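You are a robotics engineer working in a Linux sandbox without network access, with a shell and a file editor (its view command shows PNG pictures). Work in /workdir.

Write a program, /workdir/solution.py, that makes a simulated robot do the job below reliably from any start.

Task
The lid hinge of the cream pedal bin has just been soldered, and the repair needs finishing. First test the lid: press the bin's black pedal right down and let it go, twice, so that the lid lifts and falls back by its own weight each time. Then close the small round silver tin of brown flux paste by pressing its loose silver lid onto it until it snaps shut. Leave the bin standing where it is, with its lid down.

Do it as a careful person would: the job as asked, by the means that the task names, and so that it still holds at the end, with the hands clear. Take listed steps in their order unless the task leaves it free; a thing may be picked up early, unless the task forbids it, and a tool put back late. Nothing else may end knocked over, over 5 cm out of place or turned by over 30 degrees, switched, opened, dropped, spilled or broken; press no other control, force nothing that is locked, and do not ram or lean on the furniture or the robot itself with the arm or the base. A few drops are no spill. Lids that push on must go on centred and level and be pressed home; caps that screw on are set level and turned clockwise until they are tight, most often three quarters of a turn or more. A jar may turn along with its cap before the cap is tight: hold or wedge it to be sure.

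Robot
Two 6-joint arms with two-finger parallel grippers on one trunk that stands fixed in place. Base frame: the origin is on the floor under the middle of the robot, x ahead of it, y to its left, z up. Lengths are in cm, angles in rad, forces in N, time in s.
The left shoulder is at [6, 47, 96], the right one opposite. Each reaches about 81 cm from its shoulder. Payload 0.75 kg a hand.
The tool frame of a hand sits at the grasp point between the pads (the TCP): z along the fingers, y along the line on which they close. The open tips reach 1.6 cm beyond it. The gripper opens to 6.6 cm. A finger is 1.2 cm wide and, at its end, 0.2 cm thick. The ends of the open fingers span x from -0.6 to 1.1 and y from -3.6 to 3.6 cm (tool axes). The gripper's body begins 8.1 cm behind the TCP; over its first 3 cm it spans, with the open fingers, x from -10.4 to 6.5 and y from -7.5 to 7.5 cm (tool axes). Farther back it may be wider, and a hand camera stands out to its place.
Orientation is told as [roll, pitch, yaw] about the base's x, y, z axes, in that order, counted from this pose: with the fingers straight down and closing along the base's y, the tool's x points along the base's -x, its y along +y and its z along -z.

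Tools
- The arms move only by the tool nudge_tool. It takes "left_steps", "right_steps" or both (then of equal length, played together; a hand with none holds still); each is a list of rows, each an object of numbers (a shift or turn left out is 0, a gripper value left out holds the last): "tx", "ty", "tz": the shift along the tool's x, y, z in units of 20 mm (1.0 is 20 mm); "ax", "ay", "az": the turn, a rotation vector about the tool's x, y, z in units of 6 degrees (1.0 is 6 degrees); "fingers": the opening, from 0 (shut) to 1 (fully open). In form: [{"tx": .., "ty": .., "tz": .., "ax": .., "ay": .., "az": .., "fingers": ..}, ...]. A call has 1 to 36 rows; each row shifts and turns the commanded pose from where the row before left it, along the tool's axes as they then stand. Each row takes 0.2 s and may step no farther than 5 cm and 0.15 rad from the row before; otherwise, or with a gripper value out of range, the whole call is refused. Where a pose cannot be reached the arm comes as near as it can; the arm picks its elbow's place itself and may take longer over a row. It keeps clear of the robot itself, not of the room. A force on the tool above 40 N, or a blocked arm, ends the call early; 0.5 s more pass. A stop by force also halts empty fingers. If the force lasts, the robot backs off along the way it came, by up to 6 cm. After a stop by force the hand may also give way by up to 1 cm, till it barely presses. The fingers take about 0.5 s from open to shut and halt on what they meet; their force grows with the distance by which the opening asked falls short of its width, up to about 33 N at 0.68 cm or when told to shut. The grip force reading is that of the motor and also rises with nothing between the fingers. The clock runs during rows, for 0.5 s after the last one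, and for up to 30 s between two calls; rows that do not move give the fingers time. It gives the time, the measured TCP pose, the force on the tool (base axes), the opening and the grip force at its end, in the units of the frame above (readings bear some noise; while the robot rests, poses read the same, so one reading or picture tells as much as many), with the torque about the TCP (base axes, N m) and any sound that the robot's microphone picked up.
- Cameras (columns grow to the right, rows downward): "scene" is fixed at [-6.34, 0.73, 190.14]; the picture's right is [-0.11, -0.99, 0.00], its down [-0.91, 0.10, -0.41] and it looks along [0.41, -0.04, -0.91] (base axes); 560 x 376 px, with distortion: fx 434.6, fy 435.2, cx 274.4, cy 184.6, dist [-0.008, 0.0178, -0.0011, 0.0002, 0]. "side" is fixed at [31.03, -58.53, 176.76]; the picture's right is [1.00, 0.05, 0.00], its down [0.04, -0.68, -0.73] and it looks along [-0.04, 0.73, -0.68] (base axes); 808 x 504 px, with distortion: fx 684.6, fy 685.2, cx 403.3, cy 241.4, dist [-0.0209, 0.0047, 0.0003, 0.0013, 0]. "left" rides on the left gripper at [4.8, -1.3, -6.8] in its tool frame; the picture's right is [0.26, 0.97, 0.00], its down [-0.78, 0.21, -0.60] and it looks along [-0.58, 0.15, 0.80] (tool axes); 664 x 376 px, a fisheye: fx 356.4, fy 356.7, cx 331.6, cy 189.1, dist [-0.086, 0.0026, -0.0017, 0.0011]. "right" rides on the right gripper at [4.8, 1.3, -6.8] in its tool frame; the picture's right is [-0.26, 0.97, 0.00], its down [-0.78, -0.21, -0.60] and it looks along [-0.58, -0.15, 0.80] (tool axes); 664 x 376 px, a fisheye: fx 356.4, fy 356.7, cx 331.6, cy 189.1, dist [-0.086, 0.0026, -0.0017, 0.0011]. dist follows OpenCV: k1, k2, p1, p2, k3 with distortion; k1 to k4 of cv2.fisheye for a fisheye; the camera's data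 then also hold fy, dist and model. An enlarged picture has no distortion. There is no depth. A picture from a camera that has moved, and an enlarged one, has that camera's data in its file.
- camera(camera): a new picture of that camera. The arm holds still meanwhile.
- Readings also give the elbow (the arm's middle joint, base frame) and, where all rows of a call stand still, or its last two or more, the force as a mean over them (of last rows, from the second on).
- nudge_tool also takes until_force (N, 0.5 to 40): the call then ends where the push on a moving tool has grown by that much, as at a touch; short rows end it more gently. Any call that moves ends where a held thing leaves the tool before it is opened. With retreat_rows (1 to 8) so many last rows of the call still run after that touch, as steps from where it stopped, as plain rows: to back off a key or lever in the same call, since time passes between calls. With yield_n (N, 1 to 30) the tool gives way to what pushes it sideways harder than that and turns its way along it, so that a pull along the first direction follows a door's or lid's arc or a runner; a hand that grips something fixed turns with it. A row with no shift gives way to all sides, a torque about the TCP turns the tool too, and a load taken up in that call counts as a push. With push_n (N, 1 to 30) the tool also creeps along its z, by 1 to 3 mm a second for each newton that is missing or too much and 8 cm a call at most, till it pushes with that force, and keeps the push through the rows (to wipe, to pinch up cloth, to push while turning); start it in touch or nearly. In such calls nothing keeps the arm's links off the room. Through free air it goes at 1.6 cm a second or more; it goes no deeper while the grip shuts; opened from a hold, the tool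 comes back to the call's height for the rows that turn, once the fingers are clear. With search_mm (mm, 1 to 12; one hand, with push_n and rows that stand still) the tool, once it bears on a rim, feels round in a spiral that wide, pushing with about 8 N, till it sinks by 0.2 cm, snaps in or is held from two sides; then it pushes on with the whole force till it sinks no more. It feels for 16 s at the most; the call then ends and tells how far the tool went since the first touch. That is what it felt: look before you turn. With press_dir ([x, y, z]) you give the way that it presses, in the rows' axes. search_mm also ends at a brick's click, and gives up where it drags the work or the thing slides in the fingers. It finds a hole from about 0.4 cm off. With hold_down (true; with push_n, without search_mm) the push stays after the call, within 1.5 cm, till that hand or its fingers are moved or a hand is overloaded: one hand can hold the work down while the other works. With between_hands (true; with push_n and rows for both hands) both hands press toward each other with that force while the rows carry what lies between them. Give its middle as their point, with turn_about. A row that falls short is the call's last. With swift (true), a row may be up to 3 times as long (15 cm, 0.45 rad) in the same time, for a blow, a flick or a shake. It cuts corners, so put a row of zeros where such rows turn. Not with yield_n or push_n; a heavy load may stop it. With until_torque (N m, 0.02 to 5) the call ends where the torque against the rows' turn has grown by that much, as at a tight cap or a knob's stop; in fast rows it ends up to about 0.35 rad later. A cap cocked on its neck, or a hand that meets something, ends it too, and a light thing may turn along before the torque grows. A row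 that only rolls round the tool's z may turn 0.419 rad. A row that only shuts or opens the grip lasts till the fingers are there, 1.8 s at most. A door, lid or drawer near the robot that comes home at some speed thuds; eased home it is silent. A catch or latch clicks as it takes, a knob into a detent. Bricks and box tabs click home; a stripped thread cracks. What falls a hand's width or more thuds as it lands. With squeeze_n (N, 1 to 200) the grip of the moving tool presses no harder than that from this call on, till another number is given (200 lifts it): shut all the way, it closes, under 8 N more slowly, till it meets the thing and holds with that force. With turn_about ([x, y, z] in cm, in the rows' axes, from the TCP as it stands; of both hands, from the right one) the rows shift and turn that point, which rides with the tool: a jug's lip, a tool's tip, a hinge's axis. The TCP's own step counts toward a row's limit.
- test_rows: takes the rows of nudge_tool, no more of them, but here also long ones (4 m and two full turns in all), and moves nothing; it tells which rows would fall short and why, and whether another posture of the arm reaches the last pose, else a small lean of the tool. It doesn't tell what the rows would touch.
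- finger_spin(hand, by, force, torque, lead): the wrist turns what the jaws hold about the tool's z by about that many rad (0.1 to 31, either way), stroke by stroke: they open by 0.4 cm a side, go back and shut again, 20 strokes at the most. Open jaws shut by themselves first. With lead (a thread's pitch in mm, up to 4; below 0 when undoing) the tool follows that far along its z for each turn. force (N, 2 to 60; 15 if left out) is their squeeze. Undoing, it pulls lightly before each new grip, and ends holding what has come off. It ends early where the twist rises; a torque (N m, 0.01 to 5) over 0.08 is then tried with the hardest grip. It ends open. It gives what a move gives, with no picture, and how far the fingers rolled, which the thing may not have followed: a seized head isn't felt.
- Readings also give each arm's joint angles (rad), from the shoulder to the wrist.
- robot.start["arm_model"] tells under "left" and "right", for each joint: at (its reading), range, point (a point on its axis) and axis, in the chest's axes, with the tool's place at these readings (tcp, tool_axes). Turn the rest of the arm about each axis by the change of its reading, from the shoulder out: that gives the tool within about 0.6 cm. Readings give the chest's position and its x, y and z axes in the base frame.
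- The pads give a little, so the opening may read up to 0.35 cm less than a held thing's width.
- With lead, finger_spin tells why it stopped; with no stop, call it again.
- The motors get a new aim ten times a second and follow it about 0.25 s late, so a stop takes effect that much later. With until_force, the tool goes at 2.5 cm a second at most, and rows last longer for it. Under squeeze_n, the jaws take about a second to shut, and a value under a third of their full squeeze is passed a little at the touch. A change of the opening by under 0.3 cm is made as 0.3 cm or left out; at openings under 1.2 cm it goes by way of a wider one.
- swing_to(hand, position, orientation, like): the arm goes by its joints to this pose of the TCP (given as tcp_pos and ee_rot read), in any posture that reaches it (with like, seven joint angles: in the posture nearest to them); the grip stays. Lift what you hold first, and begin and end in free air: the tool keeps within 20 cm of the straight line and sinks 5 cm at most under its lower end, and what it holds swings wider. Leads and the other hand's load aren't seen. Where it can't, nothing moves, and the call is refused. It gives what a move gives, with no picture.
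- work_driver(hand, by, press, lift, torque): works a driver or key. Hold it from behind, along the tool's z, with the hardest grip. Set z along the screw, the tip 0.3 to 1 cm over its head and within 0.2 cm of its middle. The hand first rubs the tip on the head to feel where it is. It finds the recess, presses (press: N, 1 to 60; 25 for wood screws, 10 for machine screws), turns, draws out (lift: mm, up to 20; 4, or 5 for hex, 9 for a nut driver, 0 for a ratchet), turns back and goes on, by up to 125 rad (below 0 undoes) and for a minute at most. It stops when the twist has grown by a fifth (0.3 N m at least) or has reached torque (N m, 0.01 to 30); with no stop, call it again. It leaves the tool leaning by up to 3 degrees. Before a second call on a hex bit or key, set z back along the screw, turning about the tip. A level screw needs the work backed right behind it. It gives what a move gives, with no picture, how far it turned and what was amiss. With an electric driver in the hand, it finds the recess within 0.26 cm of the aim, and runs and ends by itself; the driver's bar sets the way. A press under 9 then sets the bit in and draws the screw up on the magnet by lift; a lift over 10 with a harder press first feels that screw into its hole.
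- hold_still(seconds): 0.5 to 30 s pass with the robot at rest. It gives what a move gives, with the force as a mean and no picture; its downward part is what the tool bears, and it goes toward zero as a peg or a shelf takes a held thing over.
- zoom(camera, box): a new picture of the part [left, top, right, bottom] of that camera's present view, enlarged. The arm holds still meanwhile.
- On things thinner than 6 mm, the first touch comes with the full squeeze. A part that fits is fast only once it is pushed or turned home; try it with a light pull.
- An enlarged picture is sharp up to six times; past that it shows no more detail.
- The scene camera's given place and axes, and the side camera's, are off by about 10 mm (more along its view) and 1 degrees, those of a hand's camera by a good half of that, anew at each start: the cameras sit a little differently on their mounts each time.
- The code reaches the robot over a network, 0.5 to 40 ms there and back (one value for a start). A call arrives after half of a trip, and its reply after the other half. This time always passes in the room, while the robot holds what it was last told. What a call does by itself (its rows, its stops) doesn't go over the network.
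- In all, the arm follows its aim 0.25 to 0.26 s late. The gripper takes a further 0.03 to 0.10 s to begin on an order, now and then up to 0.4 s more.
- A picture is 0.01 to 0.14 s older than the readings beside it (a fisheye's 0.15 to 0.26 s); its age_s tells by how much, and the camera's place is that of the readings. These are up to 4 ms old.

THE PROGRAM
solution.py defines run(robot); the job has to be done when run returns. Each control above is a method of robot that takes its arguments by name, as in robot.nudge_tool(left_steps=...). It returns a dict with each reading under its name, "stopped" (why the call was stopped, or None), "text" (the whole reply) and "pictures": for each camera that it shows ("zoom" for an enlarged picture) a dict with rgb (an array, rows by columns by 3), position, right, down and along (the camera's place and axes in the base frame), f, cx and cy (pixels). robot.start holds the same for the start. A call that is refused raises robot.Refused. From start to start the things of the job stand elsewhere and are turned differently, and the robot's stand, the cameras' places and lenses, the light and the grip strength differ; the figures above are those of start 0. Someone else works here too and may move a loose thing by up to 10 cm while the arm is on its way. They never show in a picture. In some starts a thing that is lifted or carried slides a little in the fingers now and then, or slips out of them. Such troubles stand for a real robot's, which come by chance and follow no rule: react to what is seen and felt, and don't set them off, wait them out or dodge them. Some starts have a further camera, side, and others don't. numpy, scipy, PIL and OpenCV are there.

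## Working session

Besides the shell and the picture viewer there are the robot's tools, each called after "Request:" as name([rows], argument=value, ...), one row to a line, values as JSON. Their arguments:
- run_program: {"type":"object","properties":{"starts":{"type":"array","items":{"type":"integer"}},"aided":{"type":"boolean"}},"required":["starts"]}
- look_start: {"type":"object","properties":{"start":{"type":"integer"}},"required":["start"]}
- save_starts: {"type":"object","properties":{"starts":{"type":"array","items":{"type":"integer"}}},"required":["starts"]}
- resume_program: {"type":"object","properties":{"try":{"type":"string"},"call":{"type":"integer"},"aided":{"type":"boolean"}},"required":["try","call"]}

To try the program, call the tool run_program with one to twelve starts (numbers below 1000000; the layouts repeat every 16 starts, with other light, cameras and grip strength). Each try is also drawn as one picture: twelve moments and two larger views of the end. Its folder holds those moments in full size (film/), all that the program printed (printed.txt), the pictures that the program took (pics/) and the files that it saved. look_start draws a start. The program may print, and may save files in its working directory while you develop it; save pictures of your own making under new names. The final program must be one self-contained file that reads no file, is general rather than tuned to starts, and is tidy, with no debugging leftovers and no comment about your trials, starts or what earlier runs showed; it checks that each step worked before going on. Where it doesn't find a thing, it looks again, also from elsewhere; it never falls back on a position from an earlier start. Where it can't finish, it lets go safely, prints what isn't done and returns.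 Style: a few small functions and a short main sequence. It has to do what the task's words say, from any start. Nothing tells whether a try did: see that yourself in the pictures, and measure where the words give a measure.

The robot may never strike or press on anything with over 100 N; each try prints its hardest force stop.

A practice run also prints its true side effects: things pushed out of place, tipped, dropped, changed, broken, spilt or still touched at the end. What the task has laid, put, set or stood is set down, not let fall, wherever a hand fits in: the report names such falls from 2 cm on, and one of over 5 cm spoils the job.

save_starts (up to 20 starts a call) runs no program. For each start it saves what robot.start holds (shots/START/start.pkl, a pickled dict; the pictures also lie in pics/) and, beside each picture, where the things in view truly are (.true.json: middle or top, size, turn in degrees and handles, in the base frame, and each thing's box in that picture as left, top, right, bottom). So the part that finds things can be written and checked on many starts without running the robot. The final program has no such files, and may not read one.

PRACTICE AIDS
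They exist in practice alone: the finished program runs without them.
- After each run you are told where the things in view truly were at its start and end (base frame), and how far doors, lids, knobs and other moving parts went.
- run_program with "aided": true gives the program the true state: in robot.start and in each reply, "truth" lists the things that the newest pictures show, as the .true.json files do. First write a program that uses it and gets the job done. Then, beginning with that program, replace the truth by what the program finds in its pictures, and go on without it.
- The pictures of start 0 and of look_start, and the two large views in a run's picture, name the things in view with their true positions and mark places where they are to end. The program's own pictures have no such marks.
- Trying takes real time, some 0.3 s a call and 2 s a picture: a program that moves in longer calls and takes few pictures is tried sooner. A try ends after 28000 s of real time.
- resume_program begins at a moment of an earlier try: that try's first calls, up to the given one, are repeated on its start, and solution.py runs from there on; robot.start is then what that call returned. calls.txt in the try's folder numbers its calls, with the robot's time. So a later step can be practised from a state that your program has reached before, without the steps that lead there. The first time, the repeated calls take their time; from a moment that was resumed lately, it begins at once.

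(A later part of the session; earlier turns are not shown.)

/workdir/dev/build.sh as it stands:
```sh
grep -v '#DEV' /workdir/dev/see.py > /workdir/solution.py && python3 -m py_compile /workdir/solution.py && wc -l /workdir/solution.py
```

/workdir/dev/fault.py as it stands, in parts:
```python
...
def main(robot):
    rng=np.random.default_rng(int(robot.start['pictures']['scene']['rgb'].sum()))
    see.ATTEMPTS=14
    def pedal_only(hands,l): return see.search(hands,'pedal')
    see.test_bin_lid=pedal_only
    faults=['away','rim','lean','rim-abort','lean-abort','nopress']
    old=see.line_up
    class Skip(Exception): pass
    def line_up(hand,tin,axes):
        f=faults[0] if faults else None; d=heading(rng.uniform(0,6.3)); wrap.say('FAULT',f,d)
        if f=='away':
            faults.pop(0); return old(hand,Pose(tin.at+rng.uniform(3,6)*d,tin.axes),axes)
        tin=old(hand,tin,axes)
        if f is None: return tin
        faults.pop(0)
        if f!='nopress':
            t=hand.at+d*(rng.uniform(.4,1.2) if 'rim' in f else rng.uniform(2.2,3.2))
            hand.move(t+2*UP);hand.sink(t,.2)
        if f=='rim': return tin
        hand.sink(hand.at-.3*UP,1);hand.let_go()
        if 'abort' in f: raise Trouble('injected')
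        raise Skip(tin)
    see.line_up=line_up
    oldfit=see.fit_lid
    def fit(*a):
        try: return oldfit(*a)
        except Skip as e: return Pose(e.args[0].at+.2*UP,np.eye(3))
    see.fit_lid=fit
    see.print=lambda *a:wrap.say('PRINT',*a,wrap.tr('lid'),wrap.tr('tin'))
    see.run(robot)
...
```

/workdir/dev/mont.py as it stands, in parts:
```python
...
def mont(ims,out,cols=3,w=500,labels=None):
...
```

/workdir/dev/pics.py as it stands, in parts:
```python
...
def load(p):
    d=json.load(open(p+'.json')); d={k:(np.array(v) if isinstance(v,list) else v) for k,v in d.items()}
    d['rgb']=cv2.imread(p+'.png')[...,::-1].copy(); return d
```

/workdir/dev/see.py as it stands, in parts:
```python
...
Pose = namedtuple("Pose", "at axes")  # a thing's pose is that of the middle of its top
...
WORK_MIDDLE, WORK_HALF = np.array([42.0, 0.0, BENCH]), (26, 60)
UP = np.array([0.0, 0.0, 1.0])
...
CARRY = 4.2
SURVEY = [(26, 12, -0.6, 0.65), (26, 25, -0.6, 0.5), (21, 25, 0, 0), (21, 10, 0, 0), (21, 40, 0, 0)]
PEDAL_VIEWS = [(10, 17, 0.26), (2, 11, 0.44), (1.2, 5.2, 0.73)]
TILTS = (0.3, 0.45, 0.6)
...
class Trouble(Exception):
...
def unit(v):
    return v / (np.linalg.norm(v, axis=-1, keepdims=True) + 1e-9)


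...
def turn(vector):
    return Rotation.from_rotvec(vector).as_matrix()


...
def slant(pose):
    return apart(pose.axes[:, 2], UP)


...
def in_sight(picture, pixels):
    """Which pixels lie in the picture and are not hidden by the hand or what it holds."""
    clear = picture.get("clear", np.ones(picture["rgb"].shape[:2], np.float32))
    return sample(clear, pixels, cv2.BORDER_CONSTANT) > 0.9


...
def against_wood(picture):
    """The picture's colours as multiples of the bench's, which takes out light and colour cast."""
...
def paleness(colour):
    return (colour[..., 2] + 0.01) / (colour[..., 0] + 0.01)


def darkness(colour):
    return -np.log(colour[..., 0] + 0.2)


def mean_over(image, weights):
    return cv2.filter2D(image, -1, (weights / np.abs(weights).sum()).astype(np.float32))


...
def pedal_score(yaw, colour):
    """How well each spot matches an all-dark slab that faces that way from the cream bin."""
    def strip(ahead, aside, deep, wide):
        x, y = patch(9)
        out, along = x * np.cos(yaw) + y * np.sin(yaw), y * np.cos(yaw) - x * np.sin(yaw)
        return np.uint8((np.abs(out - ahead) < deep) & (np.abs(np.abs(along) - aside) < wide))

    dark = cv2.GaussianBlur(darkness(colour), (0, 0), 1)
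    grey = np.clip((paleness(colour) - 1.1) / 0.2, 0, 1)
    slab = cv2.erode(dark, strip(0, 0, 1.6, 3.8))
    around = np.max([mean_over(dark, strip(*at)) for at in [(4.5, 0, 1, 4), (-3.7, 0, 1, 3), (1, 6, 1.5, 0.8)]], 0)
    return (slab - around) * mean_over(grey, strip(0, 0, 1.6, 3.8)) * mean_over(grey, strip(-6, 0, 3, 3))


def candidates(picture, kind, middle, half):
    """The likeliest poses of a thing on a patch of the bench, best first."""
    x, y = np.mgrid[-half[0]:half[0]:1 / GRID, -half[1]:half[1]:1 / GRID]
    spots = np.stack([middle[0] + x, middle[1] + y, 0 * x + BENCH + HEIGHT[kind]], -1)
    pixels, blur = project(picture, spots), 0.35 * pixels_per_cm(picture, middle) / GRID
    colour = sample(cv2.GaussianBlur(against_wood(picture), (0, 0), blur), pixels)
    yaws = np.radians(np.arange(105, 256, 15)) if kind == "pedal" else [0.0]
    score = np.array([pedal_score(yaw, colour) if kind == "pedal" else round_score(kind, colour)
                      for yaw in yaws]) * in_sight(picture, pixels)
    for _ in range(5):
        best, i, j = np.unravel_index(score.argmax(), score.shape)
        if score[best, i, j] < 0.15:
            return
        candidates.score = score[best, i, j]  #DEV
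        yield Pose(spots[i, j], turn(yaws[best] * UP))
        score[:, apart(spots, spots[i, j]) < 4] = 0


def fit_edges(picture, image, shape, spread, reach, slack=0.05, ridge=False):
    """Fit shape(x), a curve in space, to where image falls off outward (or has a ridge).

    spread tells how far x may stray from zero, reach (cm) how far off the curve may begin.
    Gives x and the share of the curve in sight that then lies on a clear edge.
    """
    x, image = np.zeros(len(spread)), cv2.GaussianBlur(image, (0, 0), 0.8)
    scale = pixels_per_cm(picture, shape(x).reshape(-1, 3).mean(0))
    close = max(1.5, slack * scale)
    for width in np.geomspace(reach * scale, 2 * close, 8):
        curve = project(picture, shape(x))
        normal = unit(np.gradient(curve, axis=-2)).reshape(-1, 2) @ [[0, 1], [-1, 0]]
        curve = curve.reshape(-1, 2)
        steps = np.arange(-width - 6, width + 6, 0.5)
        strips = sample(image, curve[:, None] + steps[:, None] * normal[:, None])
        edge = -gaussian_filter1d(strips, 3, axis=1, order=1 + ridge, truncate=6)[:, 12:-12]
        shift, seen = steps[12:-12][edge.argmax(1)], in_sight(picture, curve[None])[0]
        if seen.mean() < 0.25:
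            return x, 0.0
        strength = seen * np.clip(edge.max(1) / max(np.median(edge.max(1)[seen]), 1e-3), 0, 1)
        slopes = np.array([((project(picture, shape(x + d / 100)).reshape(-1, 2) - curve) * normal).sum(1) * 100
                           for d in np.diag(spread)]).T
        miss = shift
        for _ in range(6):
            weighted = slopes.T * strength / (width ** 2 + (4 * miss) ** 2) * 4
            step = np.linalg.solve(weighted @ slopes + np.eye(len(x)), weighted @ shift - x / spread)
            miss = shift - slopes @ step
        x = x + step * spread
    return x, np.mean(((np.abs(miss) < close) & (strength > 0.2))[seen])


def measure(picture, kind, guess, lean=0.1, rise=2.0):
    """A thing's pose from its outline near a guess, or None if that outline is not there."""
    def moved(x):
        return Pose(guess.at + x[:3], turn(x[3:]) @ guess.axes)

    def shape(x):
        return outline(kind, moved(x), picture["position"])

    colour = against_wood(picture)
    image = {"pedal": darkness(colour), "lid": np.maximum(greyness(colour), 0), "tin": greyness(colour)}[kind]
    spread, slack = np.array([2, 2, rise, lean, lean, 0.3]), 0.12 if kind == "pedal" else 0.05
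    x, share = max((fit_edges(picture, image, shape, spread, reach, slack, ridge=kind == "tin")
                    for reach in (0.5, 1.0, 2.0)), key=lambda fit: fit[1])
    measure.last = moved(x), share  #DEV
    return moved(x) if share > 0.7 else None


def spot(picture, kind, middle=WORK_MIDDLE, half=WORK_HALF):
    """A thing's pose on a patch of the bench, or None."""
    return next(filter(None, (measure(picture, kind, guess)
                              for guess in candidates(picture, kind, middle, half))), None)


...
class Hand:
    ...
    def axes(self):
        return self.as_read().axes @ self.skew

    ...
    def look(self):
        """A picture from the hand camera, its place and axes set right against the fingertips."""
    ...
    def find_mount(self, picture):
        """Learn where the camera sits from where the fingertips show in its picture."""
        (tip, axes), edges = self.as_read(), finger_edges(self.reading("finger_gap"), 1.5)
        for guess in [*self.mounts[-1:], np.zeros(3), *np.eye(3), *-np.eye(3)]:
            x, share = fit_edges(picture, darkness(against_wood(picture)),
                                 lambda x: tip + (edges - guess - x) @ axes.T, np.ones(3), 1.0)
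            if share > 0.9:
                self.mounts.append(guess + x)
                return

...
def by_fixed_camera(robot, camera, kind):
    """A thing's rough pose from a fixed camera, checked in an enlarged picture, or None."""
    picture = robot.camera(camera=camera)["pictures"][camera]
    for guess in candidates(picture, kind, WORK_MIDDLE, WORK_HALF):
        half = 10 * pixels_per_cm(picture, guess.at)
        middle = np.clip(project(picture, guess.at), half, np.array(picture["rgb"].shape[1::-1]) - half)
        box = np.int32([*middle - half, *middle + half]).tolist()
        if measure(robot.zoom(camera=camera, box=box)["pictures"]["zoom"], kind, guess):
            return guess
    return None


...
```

View /workdir/dev/m0.png

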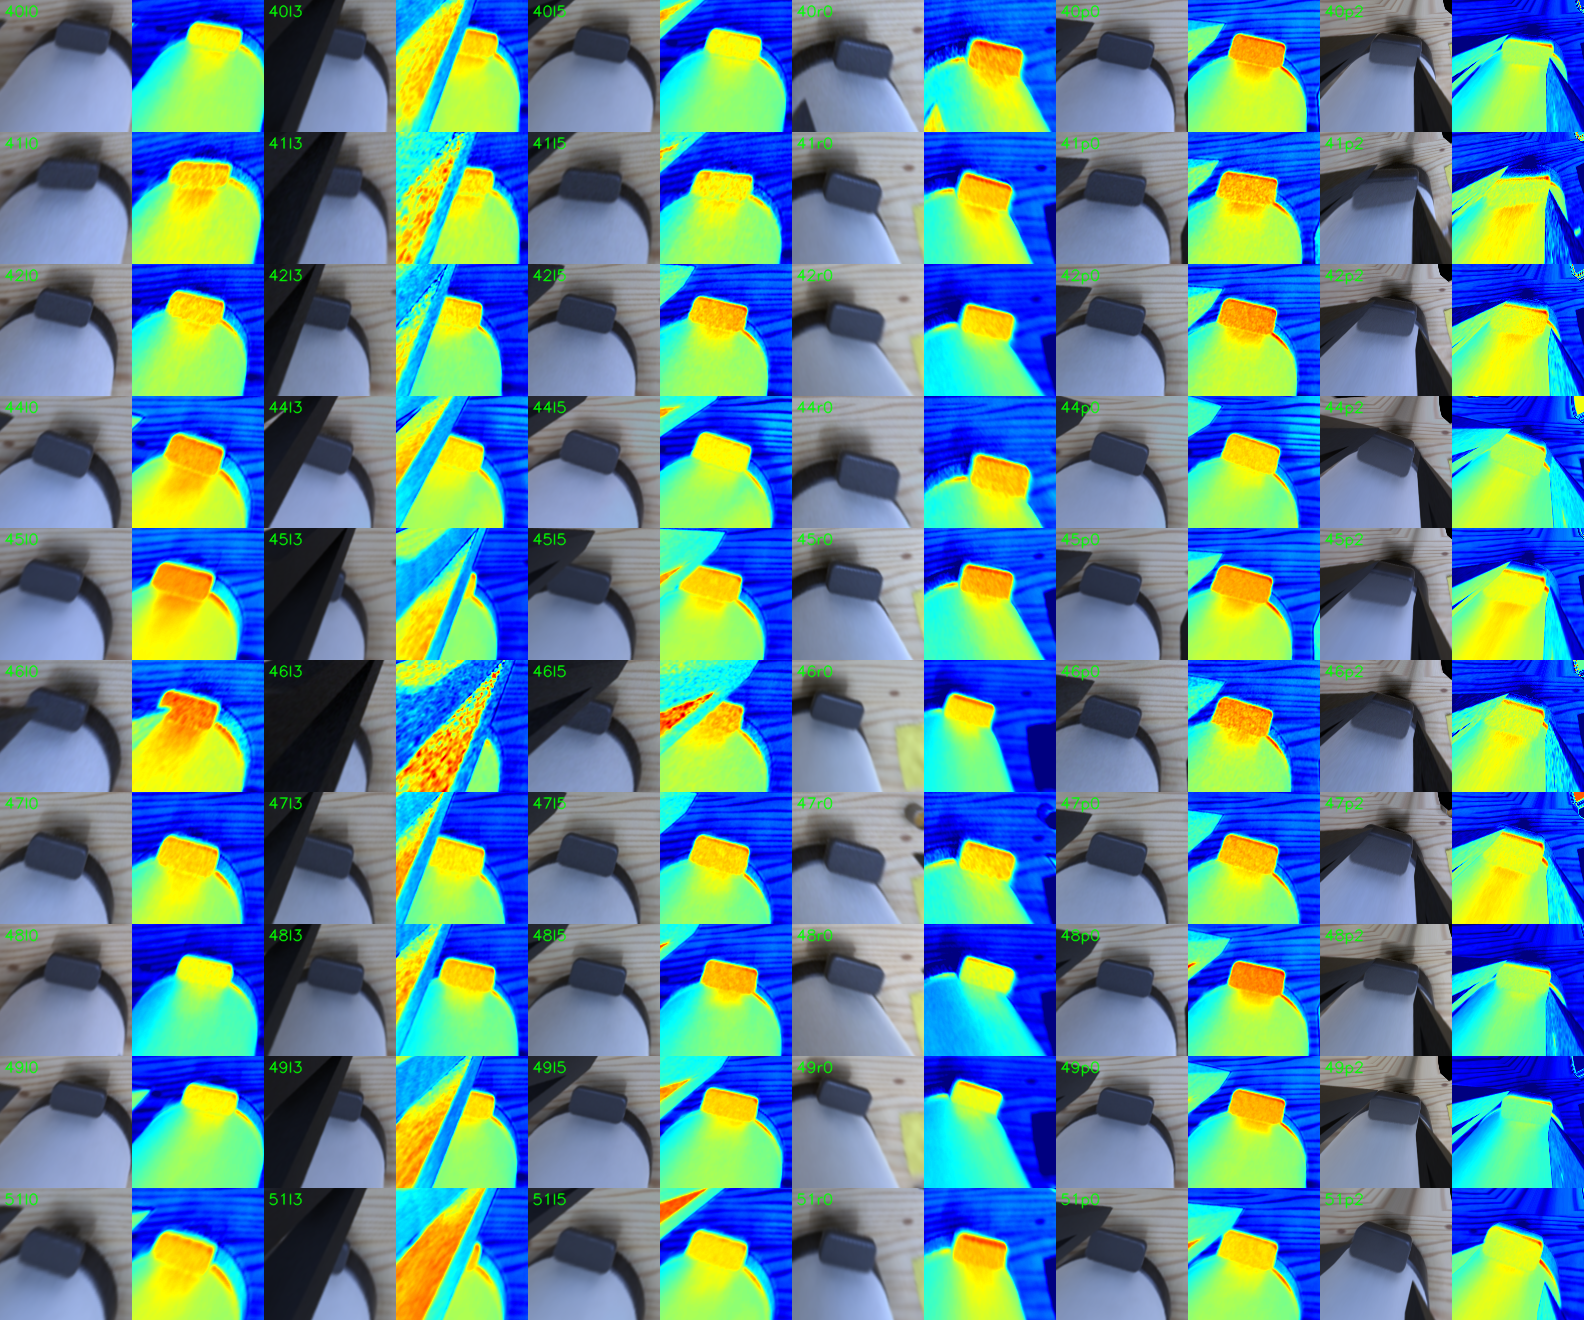

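```bash
cd /workdir && python3 - <<'EOF'
import re
s=open('dev/see.py').read()
s=s.replace('''def mean_over(image''','''def slatiness(colour):
    """High on the pedal, which is darker than the bin and greyer than its own shadow."""
    return darkness(colour) + np.minimum(paleness(colour), 1.6)


def mean_over(image''')
old=s[s.index('    dark = cv2.GaussianBlur(darkness(colour)'):s.index('def candidates')]
s=s.replace(old,'''    slate, pale = (cv2.GaussianBlur(look(colour), (0, 0), 1) for look in (slatiness, paleness))
    grey = np.clip((pale - 1.1) / 0.15, 0, 1)
    slab, before, behind = strip(0, 0, 1.6, 3.8), strip(4.5, 0, 1, 4), strip(-6, 0, 3, 3)
    around = np.max([mean_over(slate, part) for part in (before, strip(-3.7, 0, 1, 3), strip(1, 6, 1.5, 0.8))], 0)
    return ((cv2.erode(slate, slab) - around) * mean_over(grey, slab) * mean_over(1 - grey, before)
            * mean_over(grey, behind))


''')
s=s.replace('''    yaws = np.radians''','''    colour[~in_sight(picture, pixels)] = 1
    yaws = np.radians''').replace('''for yaw in yaws]) * in_sight(picture, pixels)''','''for yaw in yaws])''')
s=s.replace('{"pedal": darkness(colour)','{"pedal": slatiness(colour)')
s=s.replace('''    return x, np.mean(((np.abs(miss) < close)''','''    fit_edges.S.append((np.mean(((np.abs(miss) < close) & (strength > 0.2))[seen]), np.percentile(edge.max(1)[seen],[25,50]), seen.mean(), scale))  #DEV
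    return x, np.mean(((np.abs(miss) < close)''')
s=s.replace('''    spread, slack = np.array([2, 2''','''    fit_edges.S = [(0, np.zeros(2), 0, 0)]  #DEV
    spread, slack = np.array([2, 2''')
s=s.replace('''def measure(picture''','''fit_edges.S = []  #DEV
def measure(picture''')
open('dev/see.py','w').write(s)
EOF
cat > dev/t11.py <<'EOF'
"""every candidate in every logged picture: features of true and false ones"""
import sys,glob,pickle; sys.path.insert(0,'dev')
from see import *
from multiprocessing import Pool
cv2.setNumThreads(1)
def feat(tag,pic,kind,g,t,sc,**kw):
    r=measure(pic,kind,g,**kw);p,q=measure.last;S=max(fit_edges.S,key=lambda s:s[0])
    t=np.array(t)+[0,0,{'pedal':.5,'lid':.35,'tin':.75}[kind]]
    d=np.linalg.norm(t-pic['position']);ang=np.linalg.norm(unit(t-pic['position'])-unit(p.at-pic['position']))
    return dict(tag=tag,kind=kind,ok=bool(r),true=ang*d<1.5+(.14 if pic.get('model')=='fisheye' else .03)*d,score=sc,share=q,e=S[1],seen=S[2],scale=S[3],slant=slant(p),face=p.axes[:,2]@unit(pic['position']-p.at),err=p.at-t,at=p.at,kw=kw,pose=p)
def one(d):
    O=[]
    if glob.glob(d+'/views.pkl'):
        D,T=pickle.load(open(d+'/views.pkl','rb'))
        for n,pic in D:
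            for kind,k in(('pedal','pedal'),('lid','flux tin lid'),('tin','flux tin')):
                t=T[k]['centre']
                for g in candidates(pic,kind,WORK_MIDDLE,WORK_HALF): O.append(feat((d[5:],n),pic,kind,g,t,candidates.score))
                if n[0]=='p' and kind=='pedal': O.append(feat((d[5:],n),pic,kind,Pose(t+.5*UP,turn(2.88*UP)),t,-1,lean=.3))
    else:
        for e in pickle.load(open(d+'/log.pkl','rb')):
            t=e['true'][e['kind']]
            if not t or e['n']>520: continue
            if 'half' in e and e['pic'].get('model')=='fisheye':
                for g in candidates(e['pic'],e['kind'],e['middle'],e['half']): O.append(feat((d[5:],e['n']),e['pic'],e['kind'],g,t[0],candidates.score))
            elif 'out' in e and (e['kw'] or e['pic'].get('model')!='fisheye'): O.append(feat((d[5:],e['n']),e['pic'],e['kind'],e['guess'],t[0],-1,**e['kw']))
    return O
if __name__=='__main__':
    ds=[d for a in sys.argv[1:] for d in sorted(glob.glob(f'runs/{a}_*'))]
    pickle.dump(sum(Pool().map(one,ds,1),[]),open('dev/feat.pkl','wb'))
EOF
nproc; time python3 dev/t11.py 008 010 012 014
```

```text
2
real	3m32.728s
user	6m49.336s
sys	0m2.945s
```

```bash
cd /workdir && cat > dev/t12.py <<'EOF'
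import sys,pickle; sys.path.insert(0,'dev')
from see import *; from mont import mont
F=pickle.load(open('dev/feat.pkl','rb'));ims=[]
def plot(E,fx,fy,rx,ry,name):
    im=np.full((330,400,3),255,np.uint8);P=lambda x,y:(int(30+360*np.clip((x-rx[0])/(rx[1]-rx[0]),0,1)),int(305-285*np.clip((y-ry[0])/(ry[1]-ry[0]),0,1)))
    for a in np.linspace(0,1,6):
        x,y=rx[0]+a*(rx[1]-rx[0]),ry[0]+a*(ry[1]-ry[0])
        cv2.line(im,P(x,ry[0]),P(x,ry[1]),(220,)*3);cv2.line(im,P(rx[0],y),P(rx[1],y),(220,)*3)
        cv2.putText(im,f'{x:.2g}',(P(x,0)[0]-12,322),0,.35,0);cv2.putText(im,f'{y:.2g}',(0,P(0,y)[1]),0,.35,0)
    for e in E: cv2.circle(im,P(fx(e),fy(e)),2,((0,160,0) if e['score']>0 else (255,0,0)) if e['true'] else (0,0,255),-1)
    cv2.putText(im,name,(40,12),0,.45,0);ims.append(im)
for k in('pedal','lid','tin'):
    E=[e for e in F if e['kind']==k];G=[e for e in E if e['share']>.6]
    plot(E,lambda e:e['score'],lambda e:e['share'],(0,1),(.5,1),k+' score/share')
    plot(G,lambda e:np.log10(max(e['e'][1],1e-5)),lambda e:e['share'],(-3.5,-1),(.5,1),'log edge/share')
    plot(G,lambda e:e['face'],lambda e:e['slant'],(0,1),(0,1),'face/slant')
    plot(G,lambda e:e['scale'],lambda e:e['seen'],(0,50),(0,1),'scale/seen')
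mont(ims,'dev/m0.png',4,400)
EOF
python3 dev/t12.py
```

```text
(no output)
```

View /workdir/dev/m0.png

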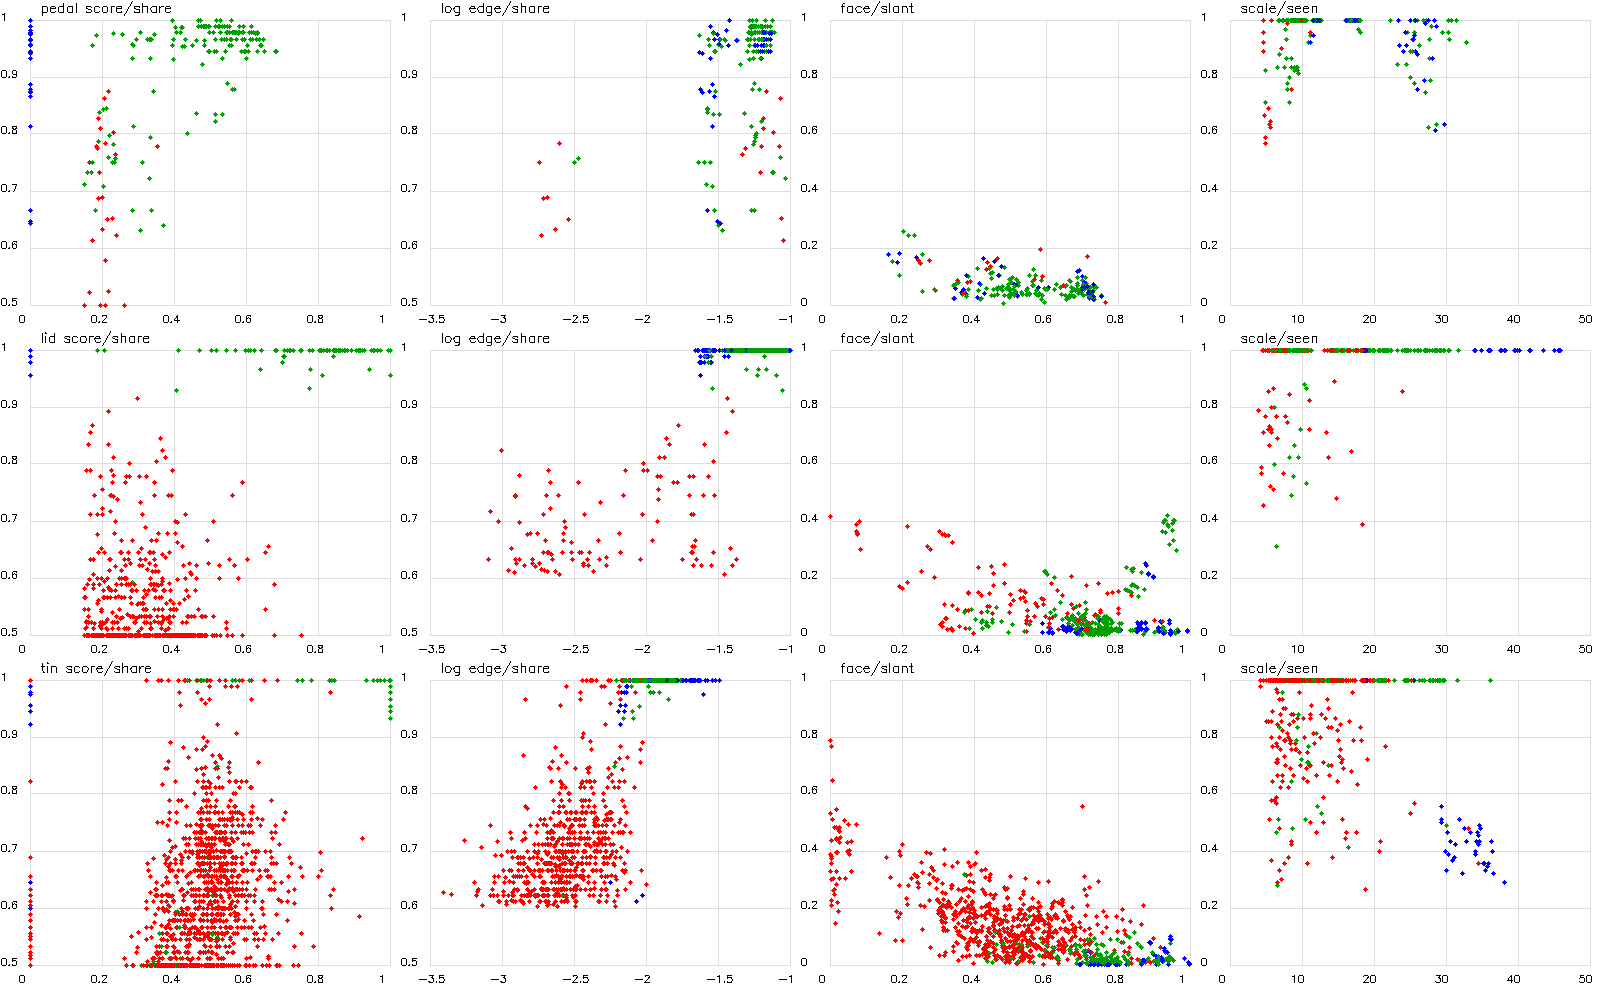

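```bash
cd /workdir && cat > dev/t13.py <<'EOF'
import sys,pickle; sys.path.insert(0,'dev')
from see import *
np.set_printoptions(precision=2,suppress=True,linewidth=200)
F=pickle.load(open('dev/feat.pkl','rb'))
def p(e): print(e['tag'],e['kind'],e['true'],*[f"{k}={e[k]:.2f}" for k in('score','share','face','slant','seen','scale')],e['e']*1000,e['at'],e['err'])
print('false passing')
for e in F:
    if not e['true'] and e['face']>.25 and (e['kind']!='pedal' and e['share']>.86 and e['e'][1]>.004 or e['kind']=='pedal' and e['share']>.7 and e['score']>.23): p(e)
print('true failing')
for e in F:
    if e['true'] and e['kind']!='pedal' and (e['share']<.93 or e['e'][1]<.0062) and np.linalg.norm(e['err'])<3: p(e)
for v in('l0','l5','p0','p1','p2'):
    E=[e for e in F if e['tag'][1]==v and e['true'] and e['kind']=='pedal' and e['score']>0]
    print(v,len(E),np.mean([e['err'] for e in E],0),np.std([e['err'] for e in E],0),np.array([e['share'] for e in E]),np.array([e['score'] for e in E]))
EOF
python3 dev/t13.py
```

```text
false passing
('010_start1', 108) tin False score=0.62 share=1.00 face=0.54 slant=0.03 seen=0.47 scale=16.23 [6.5  7.54] [40.47 28.48 90.85] [ 9.87  4.58 -0.7 ]
('012_start2', 262) tin False score=0.53 share=1.00 face=0.85 slant=0.02 seen=0.48 scale=33.09 [7.99 8.67] [33.94 21.59 91.13] [-0.86  8.59 -0.42]
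('012_start2', 496) tin False score=0.49 share=0.88 face=0.44 slant=0.06 seen=0.48 scale=6.94 [5.83 6.67] [53.4  45.85 92.3 ] [18.6  32.85  0.75]
('012_start20', 251) tin False score=0.43 share=1.00 face=0.89 slant=0.01 seen=0.57 scale=25.61 [7.37 8.19] [27.68 25.81 91.27] [-1.12  8.31 -0.28]
('012_start20', 254) tin False score=0.41 share=1.00 face=0.88 slant=0.01 seen=0.36 scale=34.46 [8.95 9.12] [27.69 25.73 91.21] [-1.11  8.23 -0.34]
('014_start40', 'l0') tin False score=0.53 share=0.86 face=0.53 slant=0.16 seen=0.64 scale=5.96 [5.95 6.57] [60.83 49.28 92.32] [21.83 31.88  0.77]
('014_start40', 'r0') lid False score=0.17 share=0.87 face=0.33 slant=0.35 seen=1.00 scale=5.71 [14.79 16.93] [ 65.41 -46.57  90.23] [ 19.41 -74.57  -0.52]
('014_start41', 'l5') pedal False score=0.24 share=0.76 face=0.65 slant=0.07 seen=0.76 scale=8.48 [11.56 46.61] [ 16.49 -20.62  93.53] [-34.01 -17.52  -0.97]
('014_start42', 'p2') tin False score=0.44 share=0.86 face=0.32 slant=0.12 seen=0.66 scale=10.16 [6.52 7.46] [59.97 28.36 91.89] [13.97  1.86  0.34]
('014_start45', 'r2') pedal False score=0.23 share=0.80 face=0.58 slant=0.19 seen=0.90 scale=7.22 [60.84 76.9 ] [ 46.86 -41.22  98.39] [  1.36 -38.12   3.89]
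('014_start46', 'l5') tin False score=0.46 share=0.88 face=0.33 slant=0.21 seen=1.00 scale=6.49 [2.77 4.18] [61.21 41.06 92.97] [29.51 29.16  1.42]
('014_start47', 'r3') tin False score=0.49 share=0.89 face=0.40 slant=0.08 seen=0.51 scale=5.52 [2.15 4.13] [ 62.57 -44.55  93.1 ] [ 20.97 -61.75   1.55]
('014_start48', 'r3') lid False score=0.30 share=0.91 face=0.44 slant=0.10 seen=0.52 scale=5.69 [21.51 36.56] [ 61.17 -41.64  89.29] [ 20.17 -74.64  -1.46]
('014_start48', 'r3') lid False score=0.22 share=0.89 face=0.44 slant=0.10 seen=0.51 scale=5.99 [21.66 39.91] [ 58.81 -40.06  90.78] [ 17.81 -73.06   0.03]
('014_start49', 'l0') tin False score=0.48 share=1.00 face=0.72 slant=0.07 seen=0.50 scale=11.15 [10.08 12.21] [38.33 28.01 90.23] [ 9.93 10.51 -1.32]
('014_start49', 'r1') pedal False score=0.35 share=0.78 face=0.59 slant=0.10 seen=1.00 scale=9.14 [46.55 63.61] [ 40.   -42.51  98.27] [ -5.5  -39.41   3.77]
('014_start49', 'p0') tin False score=0.52 share=0.92 face=0.28 slant=0.39 seen=1.00 scale=8.52 [3.77 5.19] [49.4  31.93 92.56] [21.   14.43  1.01]
true failing
('008_start1', 87) tin True score=0.36 share=0.56 face=0.92 slant=0.03 seen=1.00 scale=15.14 [0.31 0.53] [30.22 19.53 92.17] [1.82 2.03 0.62]
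('008_start1', 93) tin True score=0.41 share=0.59 face=0.71 slant=0.05 seen=0.36 scale=22.13 [0.47 0.97] [34.42 19.59 92.66] [-2.48  0.89  1.11]
('010_start9', 78) tin True score=0.37 share=0.50 face=0.79 slant=0.11 seen=1.00 scale=16.16 [0.44 1.55] [37.03 23.86 92.13] [-1.47  2.46  0.58]
('012_start20', 466) tin True score=-1.00 share=0.60 face=0.71 slant=0.05 seen=1.00 scale=25.44 [0.33 8.24] [29.9  17.56 91.51] [ 1.3  -0.04 -0.04]
('012_start20', 488) tin True score=-1.00 share=0.62 face=0.71 slant=0.04 seen=1.00 scale=25.44 [0.41 9.42] [29.9  17.57 91.5 ] [ 1.3  -0.03 -0.05]
('012_start20', 514) tin True score=-1.00 share=0.61 face=0.71 slant=0.05 seen=1.00 scale=25.44 [0.45 8.66] [29.9  17.56 91.51] [ 1.3  -0.04 -0.04]
('012_start31', 514) tin True score=-1.00 share=0.64 face=0.72 slant=0.05 seen=1.00 scale=25.27 [2.28 5.66] [39.83 18.57 91.56] [-0.97  0.47  0.01]
('014_start44', 'r2') tin True score=0.52 share=0.85 face=0.49 slant=0.16 seen=0.51 scale=6.75 [4.82 6.05] [34.6  17.98 92.47] [ 0.3  -2.72  0.92]
('014_start48', 'l3') tin True score=1.06 share=1.00 face=0.86 slant=0.07 seen=1.00 scale=11.09 [5.28 6.2 ] [30.98 12.84 91.71] [-1.02  0.14  0.16]
('014_start48', 'r3') lid True score=0.41 share=0.93 face=0.50 slant=0.01 seen=0.31 scale=6.47 [86.94 88.38] [39.82 32.9  91.14] [-1.18 -0.1   0.39]
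l0 10 [-1.05 -0.71 -0.04] [0.66 1.2  0.74] [0.97 0.92 0.98 1.   0.99 0.97 0.99 0.94 0.97 0.96] [0.4  0.48 0.57 0.52 0.49 0.35 0.52 0.54 0.53 0.39]
l5 9 [-0.93 -0.6   0.34] [0.52 0.85 0.53] [0.98 0.97 0.93 0.98 0.99 0.96 0.96 0.99 0.99] [0.57 0.51 0.6  0.62 0.42 0.6  0.56 0.62 0.58]
p0 10 [-0.93 -0.53  0.65] [0.43 0.71 0.37] [0.97 0.93 0.97 0.97 0.98 0.98 0.96 0.96 0.98 0.98] [0.56 0.53 0.59 0.65 0.57 0.58 0.64 0.55 0.59 0.63]
p1 10 [-0.72 -0.29  0.63] [0.31 0.54 0.29] [0.94 0.94 0.97 0.94 0.97 0.97 0.94 0.94 0.96 0.98] [0.61 0.6  0.62 0.68 0.57 0.61 0.68 0.65 0.64 0.63]
p2 10 [-0.98  0.31  0.42] [0.62 0.63 0.36] [0.75 0.75 0.71 0.97 0.97 0.84 0.84 0.88 0.85 1.  ] [0.17 0.23 0.2  0.26 0.19 0.2  0.19 0.34 0.21 0.4 ]
```

```bash
cd /workdir && python3 - <<'EOF'
s=open('dev/see.py').read()
def rep(a,b):
    global s
    assert s.count(a)==1,(a,s.count(a)); s=s.replace(a,b)
rep('''    colour[~in_sight(picture, pixels)] = 1
''','')
rep('for yaw in yaws])','for yaw in yaws]) * in_sight(picture, pixels)')
rep('score[best, i, j] < 0.15','score[best, i, j] < 0.25')
rep('''    Gives x and the share of the curve in sight that then lies on a clear edge.
''','''    Gives x, the part of the curve in sight, and the share of that part that lies on a clear edge.
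''')
rep('return x, 0.0','return x, 0.0, 0.0')
rep("max(np.median(edge.max(1)[seen]), 1e-3)","max(np.median(edge.max(1)[seen]), 0.008)")
rep("    return x, np.mean(((","    return x, seen.mean(), np.mean(((")
rep('''def measure(picture, kind, guess, lean=0.1, rise=2.0):
    """A thing's pose from its outline near a guess, or None if that outline is not there."""''','''def measure(picture, kind, guess, lean=0.1, rise=2.0, expected=True):
    """A thing's pose from its outline near a guess, or None if that outline is not there.

    lean and rise tell how unsure the guess is. Where the thing is expected, less proof will do.
    """''')
old=s[s.index('    x, share = max((fit_edges'):s.index('def spot')]
rep(old,'''    x, seen, share = max((fit_edges(picture, image, shape, spread, reach, slack, ridge=kind == "tin")
                          for reach in (0.5, 1.0, 2.0)), key=lambda fit: fit[2])
    pose = moved(x)
    measure.last = pose, share  #DEV
    edge_on = pose.axes[:, 2] @ unit(picture["position"] - pose.at) < 0.3
    proven = share > 0.7 if expected else share > 0.89 and seen > 0.6
    return pose if proven and not edge_on else None


''')
rep('''(measure(picture, kind, guess)
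''','''(measure(picture, kind, guess, expected=False)
''')
rep('''["zoom"], kind, guess):''','''["zoom"], kind, guess, expected=False):''')
rep('''            x, share = fit_edges(picture, darkness(against_wood(picture)),
                                 lambda''','''            x, _, share = fit_edges(picture, darkness(against_wood(picture)),
                                    lambda''')
rep('(1.2, 5.2, 0.73)','(-0.5, 6, 0.73)')
rep('SURVEY = [(26, 12, -0.6, 0.65), (26, 25, -0.6, 0.5), (21, 25, 0, 0), (21, 10, 0, 0), (21, 40, 0, 0)]',
    'SURVEY = [(26, 12, -0.65, 0.55), (26, 25, -0.6, 0.5), (21, 25, 0, 0), (21, 10, 0, 0), (21, 40, 0, 0)]')
open('dev/see.py','w').write(s)
EOF
sed -i 's/    def pedal_only.*//; s/    see.test_bin_lid=pedal_only//' dev/fault.py; cp dev/fault.py solution.py
python3 - <<'EOF'
import pickle,sys; sys.path.insert(0,'/workdir/dev')
from see import *
F=pickle.load(open('/workdir/dev/feat.pkl','rb'))
for k in('lid','tin'):
    E=[e for e in F if e['kind']==k and e['true'] and e['score']<0 and not e['kw']]
    print(k,'zoom',len(E),np.sort([e['share'] for e in E])[:8].round(2))
EOF
sed -n 1,40p dev/t3.py
```

```text
lid zoom 52 [1. 1. 1. 1. 1. 1. 1. 1.]
tin zoom 38 [0.58 0.6  0.61 0.62 0.64 0.92 0.94 0.94]
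import sys,time; sys.path.insert(0,'dev')
import glob,pickle,json,numpy as np,see
np.set_printoptions(precision=2,suppress=True,linewidth=200)
N={'lid':'flux tin lid','tin':'flux tin','pedal':'pedal'}
S={}
t0=time.time()
for p in sorted(glob.glob('shots/*/start.pkl')):
    d=pickle.load(open(p,'rb')); th={}
    for f in glob.glob(p[:-9]+'pics/*.true.json'):
        for t in json.load(open(f))['things']: th[t['name']]=t
    for cam in('scene','side'):
        if cam not in d['pictures']: continue
        for k in sys.argv[1:]:
            c=[]
            for q in see.candidates(d['pictures'][cam],k,see.WORK_MIDDLE,see.WORK_HALF):
                see.measure(d['pictures'][cam],k,q,.02,.1)
                c.append((see.apart(q.at,np.array(th[N[k]]['centre'])),see.candidates.score,see.measure.last[1]))
            rank=next((i for i,x in enumerate(c) if x[0]<(6 if cam=='scene' else 8)),9)
            S.setdefault((cam,k),[]).append((p.split('/')[1],rank,c[rank] if rank<9 else (np.nan,)*3,max([x[1] for i,x in enumerate(c) if i!=rank]+[0]),max([x[2] for i,x in enumerate(c) if i!=rank]+[0])))
for k,v in S.items():
    print(k,len(v),'not first:',[(a,b) for a,b,*_ in v if b],'\n err',np.nanpercentile([x[2][0] for x in v],[50,90,100]),'score',np.nanpercentile([x[2][1] for x in v],[0,10,50]),'false',np.percentile([x[3] for x in v],[50,90,100]),'share',np.nanpercentile([x[2][2] for x in v],[0,10,50]),'false',np.percentile([x[4] for x in v],[50,90,100]))
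print(time.time()-t0)
```

Request:
run_program(starts=[2,6,52], aided=true)

```text
start 2: the program ran to its end; ended at 779 s after 936 calls; force stops 0; side effects: none; picture: runs/015_start2/film.png
truly, at the start (base frame, cm): pedal middle [45.5, -8.1, 94.0], turned to -0.0 degrees (shut 0.0, open 6.0); flux tin middle [35.4, 12.5, 90.8], turned 47.0 degrees; flux tin lid middle [41.0, 23.0, 90.4], turned -90.0 degrees; white jig wire middle [59.9, 31.3, 92.0], turned to 12.0 degrees (shut -8.0, open 22.0); yellow polishing cloth middle [60.3, 15.7, 90.2], its own corners [[51.3, 21.6, 90.2], [54.2, 6.5, 90.3], [69.0, 10.3, 90.4], [66.3, 24.9, 90.3]], 97% lying open; potentiometer wiring jig middle [61.5, 35.0, 91.6], turned -81.0 degrees; loose guitar neck middle [52.4, 56.5, 91.2], turned -89.0 degrees; spare machine head middle [68.6, 28.0, 91.7], turned -150.0 degrees; spare machine head middle [67.9, 43.5, 91.7], turned -70.0 degrees; spare machine head middle [70.7, 40.3, 91.7], turned 50.0 degrees; felt wax dauber middle [73.0, 13.0, 93.1], turned -90.0 degrees
truly, at the end (base frame, cm): pedal middle [45.6, -8.0, 94.0], turned to -0.0 degrees (shut 0.0, open 6.0); flux tin middle [34.7, 13.1, 90.8], turned 44.0 degrees; loose guitar neck middle [52.4, 56.5, 91.2], turned -89.0 degrees; white jig wire middle [59.9, 31.3, 92.0], turned to 12.0 degrees (shut -8.0, open 22.0); potentiometer wiring jig middle [61.5, 35.0, 91.6], turned -81.0 degrees; flux tin lid middle [34.7, 13.1, 91.6], turned -141.0 degrees
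truly, parts that move: pedal turns from 0 (shut) to 6 (open) degrees: -0 at the start, -0 to 6.5 on the way, -0 at the end; white jig wire turns from -8 (shut) to 22 (open) degrees: 12 at the start, 12 to 12 on the way, 12 at the end; pedal bin lid turns from 0 (shut) to 94 (open) degrees: -0 at the start, -0 to 39.9 on the way, -0 at the end; red pliers handle turns from 0 (shut) to 32 (open) degrees: -0 at the start, -0 to -0 on the way, -0 at the end; amplifier power switch turns from -12 (shut) to 12 (open) degrees: -12 at the start, -12 to -12 on the way, -12 at the end; amplifier volume knob turns from 0 (shut) to 270 (open) degrees: 0 at the start, 0 to 0 on the way, 0 at the end

start 6: the program ran to its end; ended at 374 s after 603 calls; force stops 0; side effects: none; picture: runs/015_start6/film.png
truly, at the start (base frame, cm): pedal middle [45.5, 1.9, 94.0], turned to -0.0 degrees (shut 0.0, open 6.0); flux tin middle [47.7, 23.2, 90.8], turned 52.0 degrees; flux tin lid middle [41.0, 33.0, 90.4], turned -90.0 degrees; yellow polishing cloth middle [60.3, 25.7, 90.2], its own corners [[51.3, 31.6, 90.2], [54.2, 16.5, 90.3], [69.0, 20.3, 90.4], [66.3, 34.9, 90.3]], 97% lying open; potentiometer wiring jig middle [61.5, 45.0, 91.6], turned -81.0 degrees
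truly, at the end (base frame, cm): pedal middle [45.5, 1.9, 94.0], turned to -0.0 degrees (shut 0.0, open 6.0); flux tin middle [47.3, 22.8, 90.8], turned 55.0 degrees; loose guitar neck middle [52.4, 66.5, 91.2], turned -89.0 degrees; white jig wire middle [59.9, 41.3, 92.0], turned to 12.0 degrees (shut -8.0, open 22.0); flux tin lid middle [49.5, 22.5, 91.4], turned -112.0 degrees; potentiometer wiring jig middle [61.5, 45.0, 91.6], turned -81.0 degrees; yellow polishing cloth middle [60.3, 25.7, 90.2], its own corners [[51.3, 31.6, 90.2], [54.2, 16.5, 90.3], [69.0, 20.3, 90.4], [66.3, 34.9, 90.3]], 97% lying open
truly, parts that move: pedal turns from 0 (shut) to 6 (open) degrees: -0 at the start, -0 to 6.5 on the way, -0 at the end; pedal bin lid turns from 0 (shut) to 94 (open) degrees: -0 at the start, -0 to 35.3 on the way, -0 at the end; white jig wire turns from -8 (shut) to 22 (open) degrees: 12 at the start, 12 to 12 on the way, 12 at the end; red pliers handle turns from 0 (shut) to 32 (open) degrees: -0 at the start, -0 to -0 on the way, -0 at the end

start 52: the program ran to its end; ended at 257 s after 279 calls; force stops 0; side effects: none; picture: runs/015_start52/film.png
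truly, at the start (base frame, cm): pedal middle [45.5, -3.1, 94.0], turned to -0.0 degrees (shut 0.0, open 6.0); flux tin middle [29.2, 17.0, 90.8], turned -102.0 degrees; flux tin lid middle [41.0, 28.0, 90.4], turned -90.0 degrees; yellow polishing cloth middle [60.3, 20.7, 90.2], its own corners [[51.3, 26.6, 90.2], [54.2, 11.5, 90.3], [69.0, 15.3, 90.4], [66.3, 29.9, 90.3]], 97% lying open; white jig wire middle [59.9, 36.3, 92.0], turned to 12.0 degrees (shut -8.0, open 22.0); potentiometer wiring jig middle [61.5, 40.0, 91.6], turned -81.0 degrees
truly, at the end (base frame, cm): pedal middle [45.6, -3.0, 94.0], turned to -0.0 degrees (shut 0.0, open 6.0); flux tin middle [28.2, 8.7, 90.8], turned -104.0 degrees; loose guitar neck middle [52.4, 61.5, 91.2], turned -89.0 degrees; white jig wire middle [59.9, 36.3, 92.0], turned to 12.0 degrees (shut -8.0, open 22.0); potentiometer wiring jig middle [61.5, 40.0, 91.6], turned -81.0 degrees
truly, parts that move: pedal turns from 0 (shut) to 6 (open) degrees: -0 at the start, -0 to 6.5 on the way, -0 at the end; white jig wire turns from -8 (shut) to 22 (open) degrees: 12 at the start, 12 to 12 on the way, 12 at the end; pedal bin lid turns from 0 (shut) to 94 (open) degrees: -0 at the start, -0 to 38.6 on the way, -0 at the end; red pliers handle turns from 0 (shut) to 32 (open) degrees: -0 at the start, -0 to -0 on the way, -0 at the end
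```

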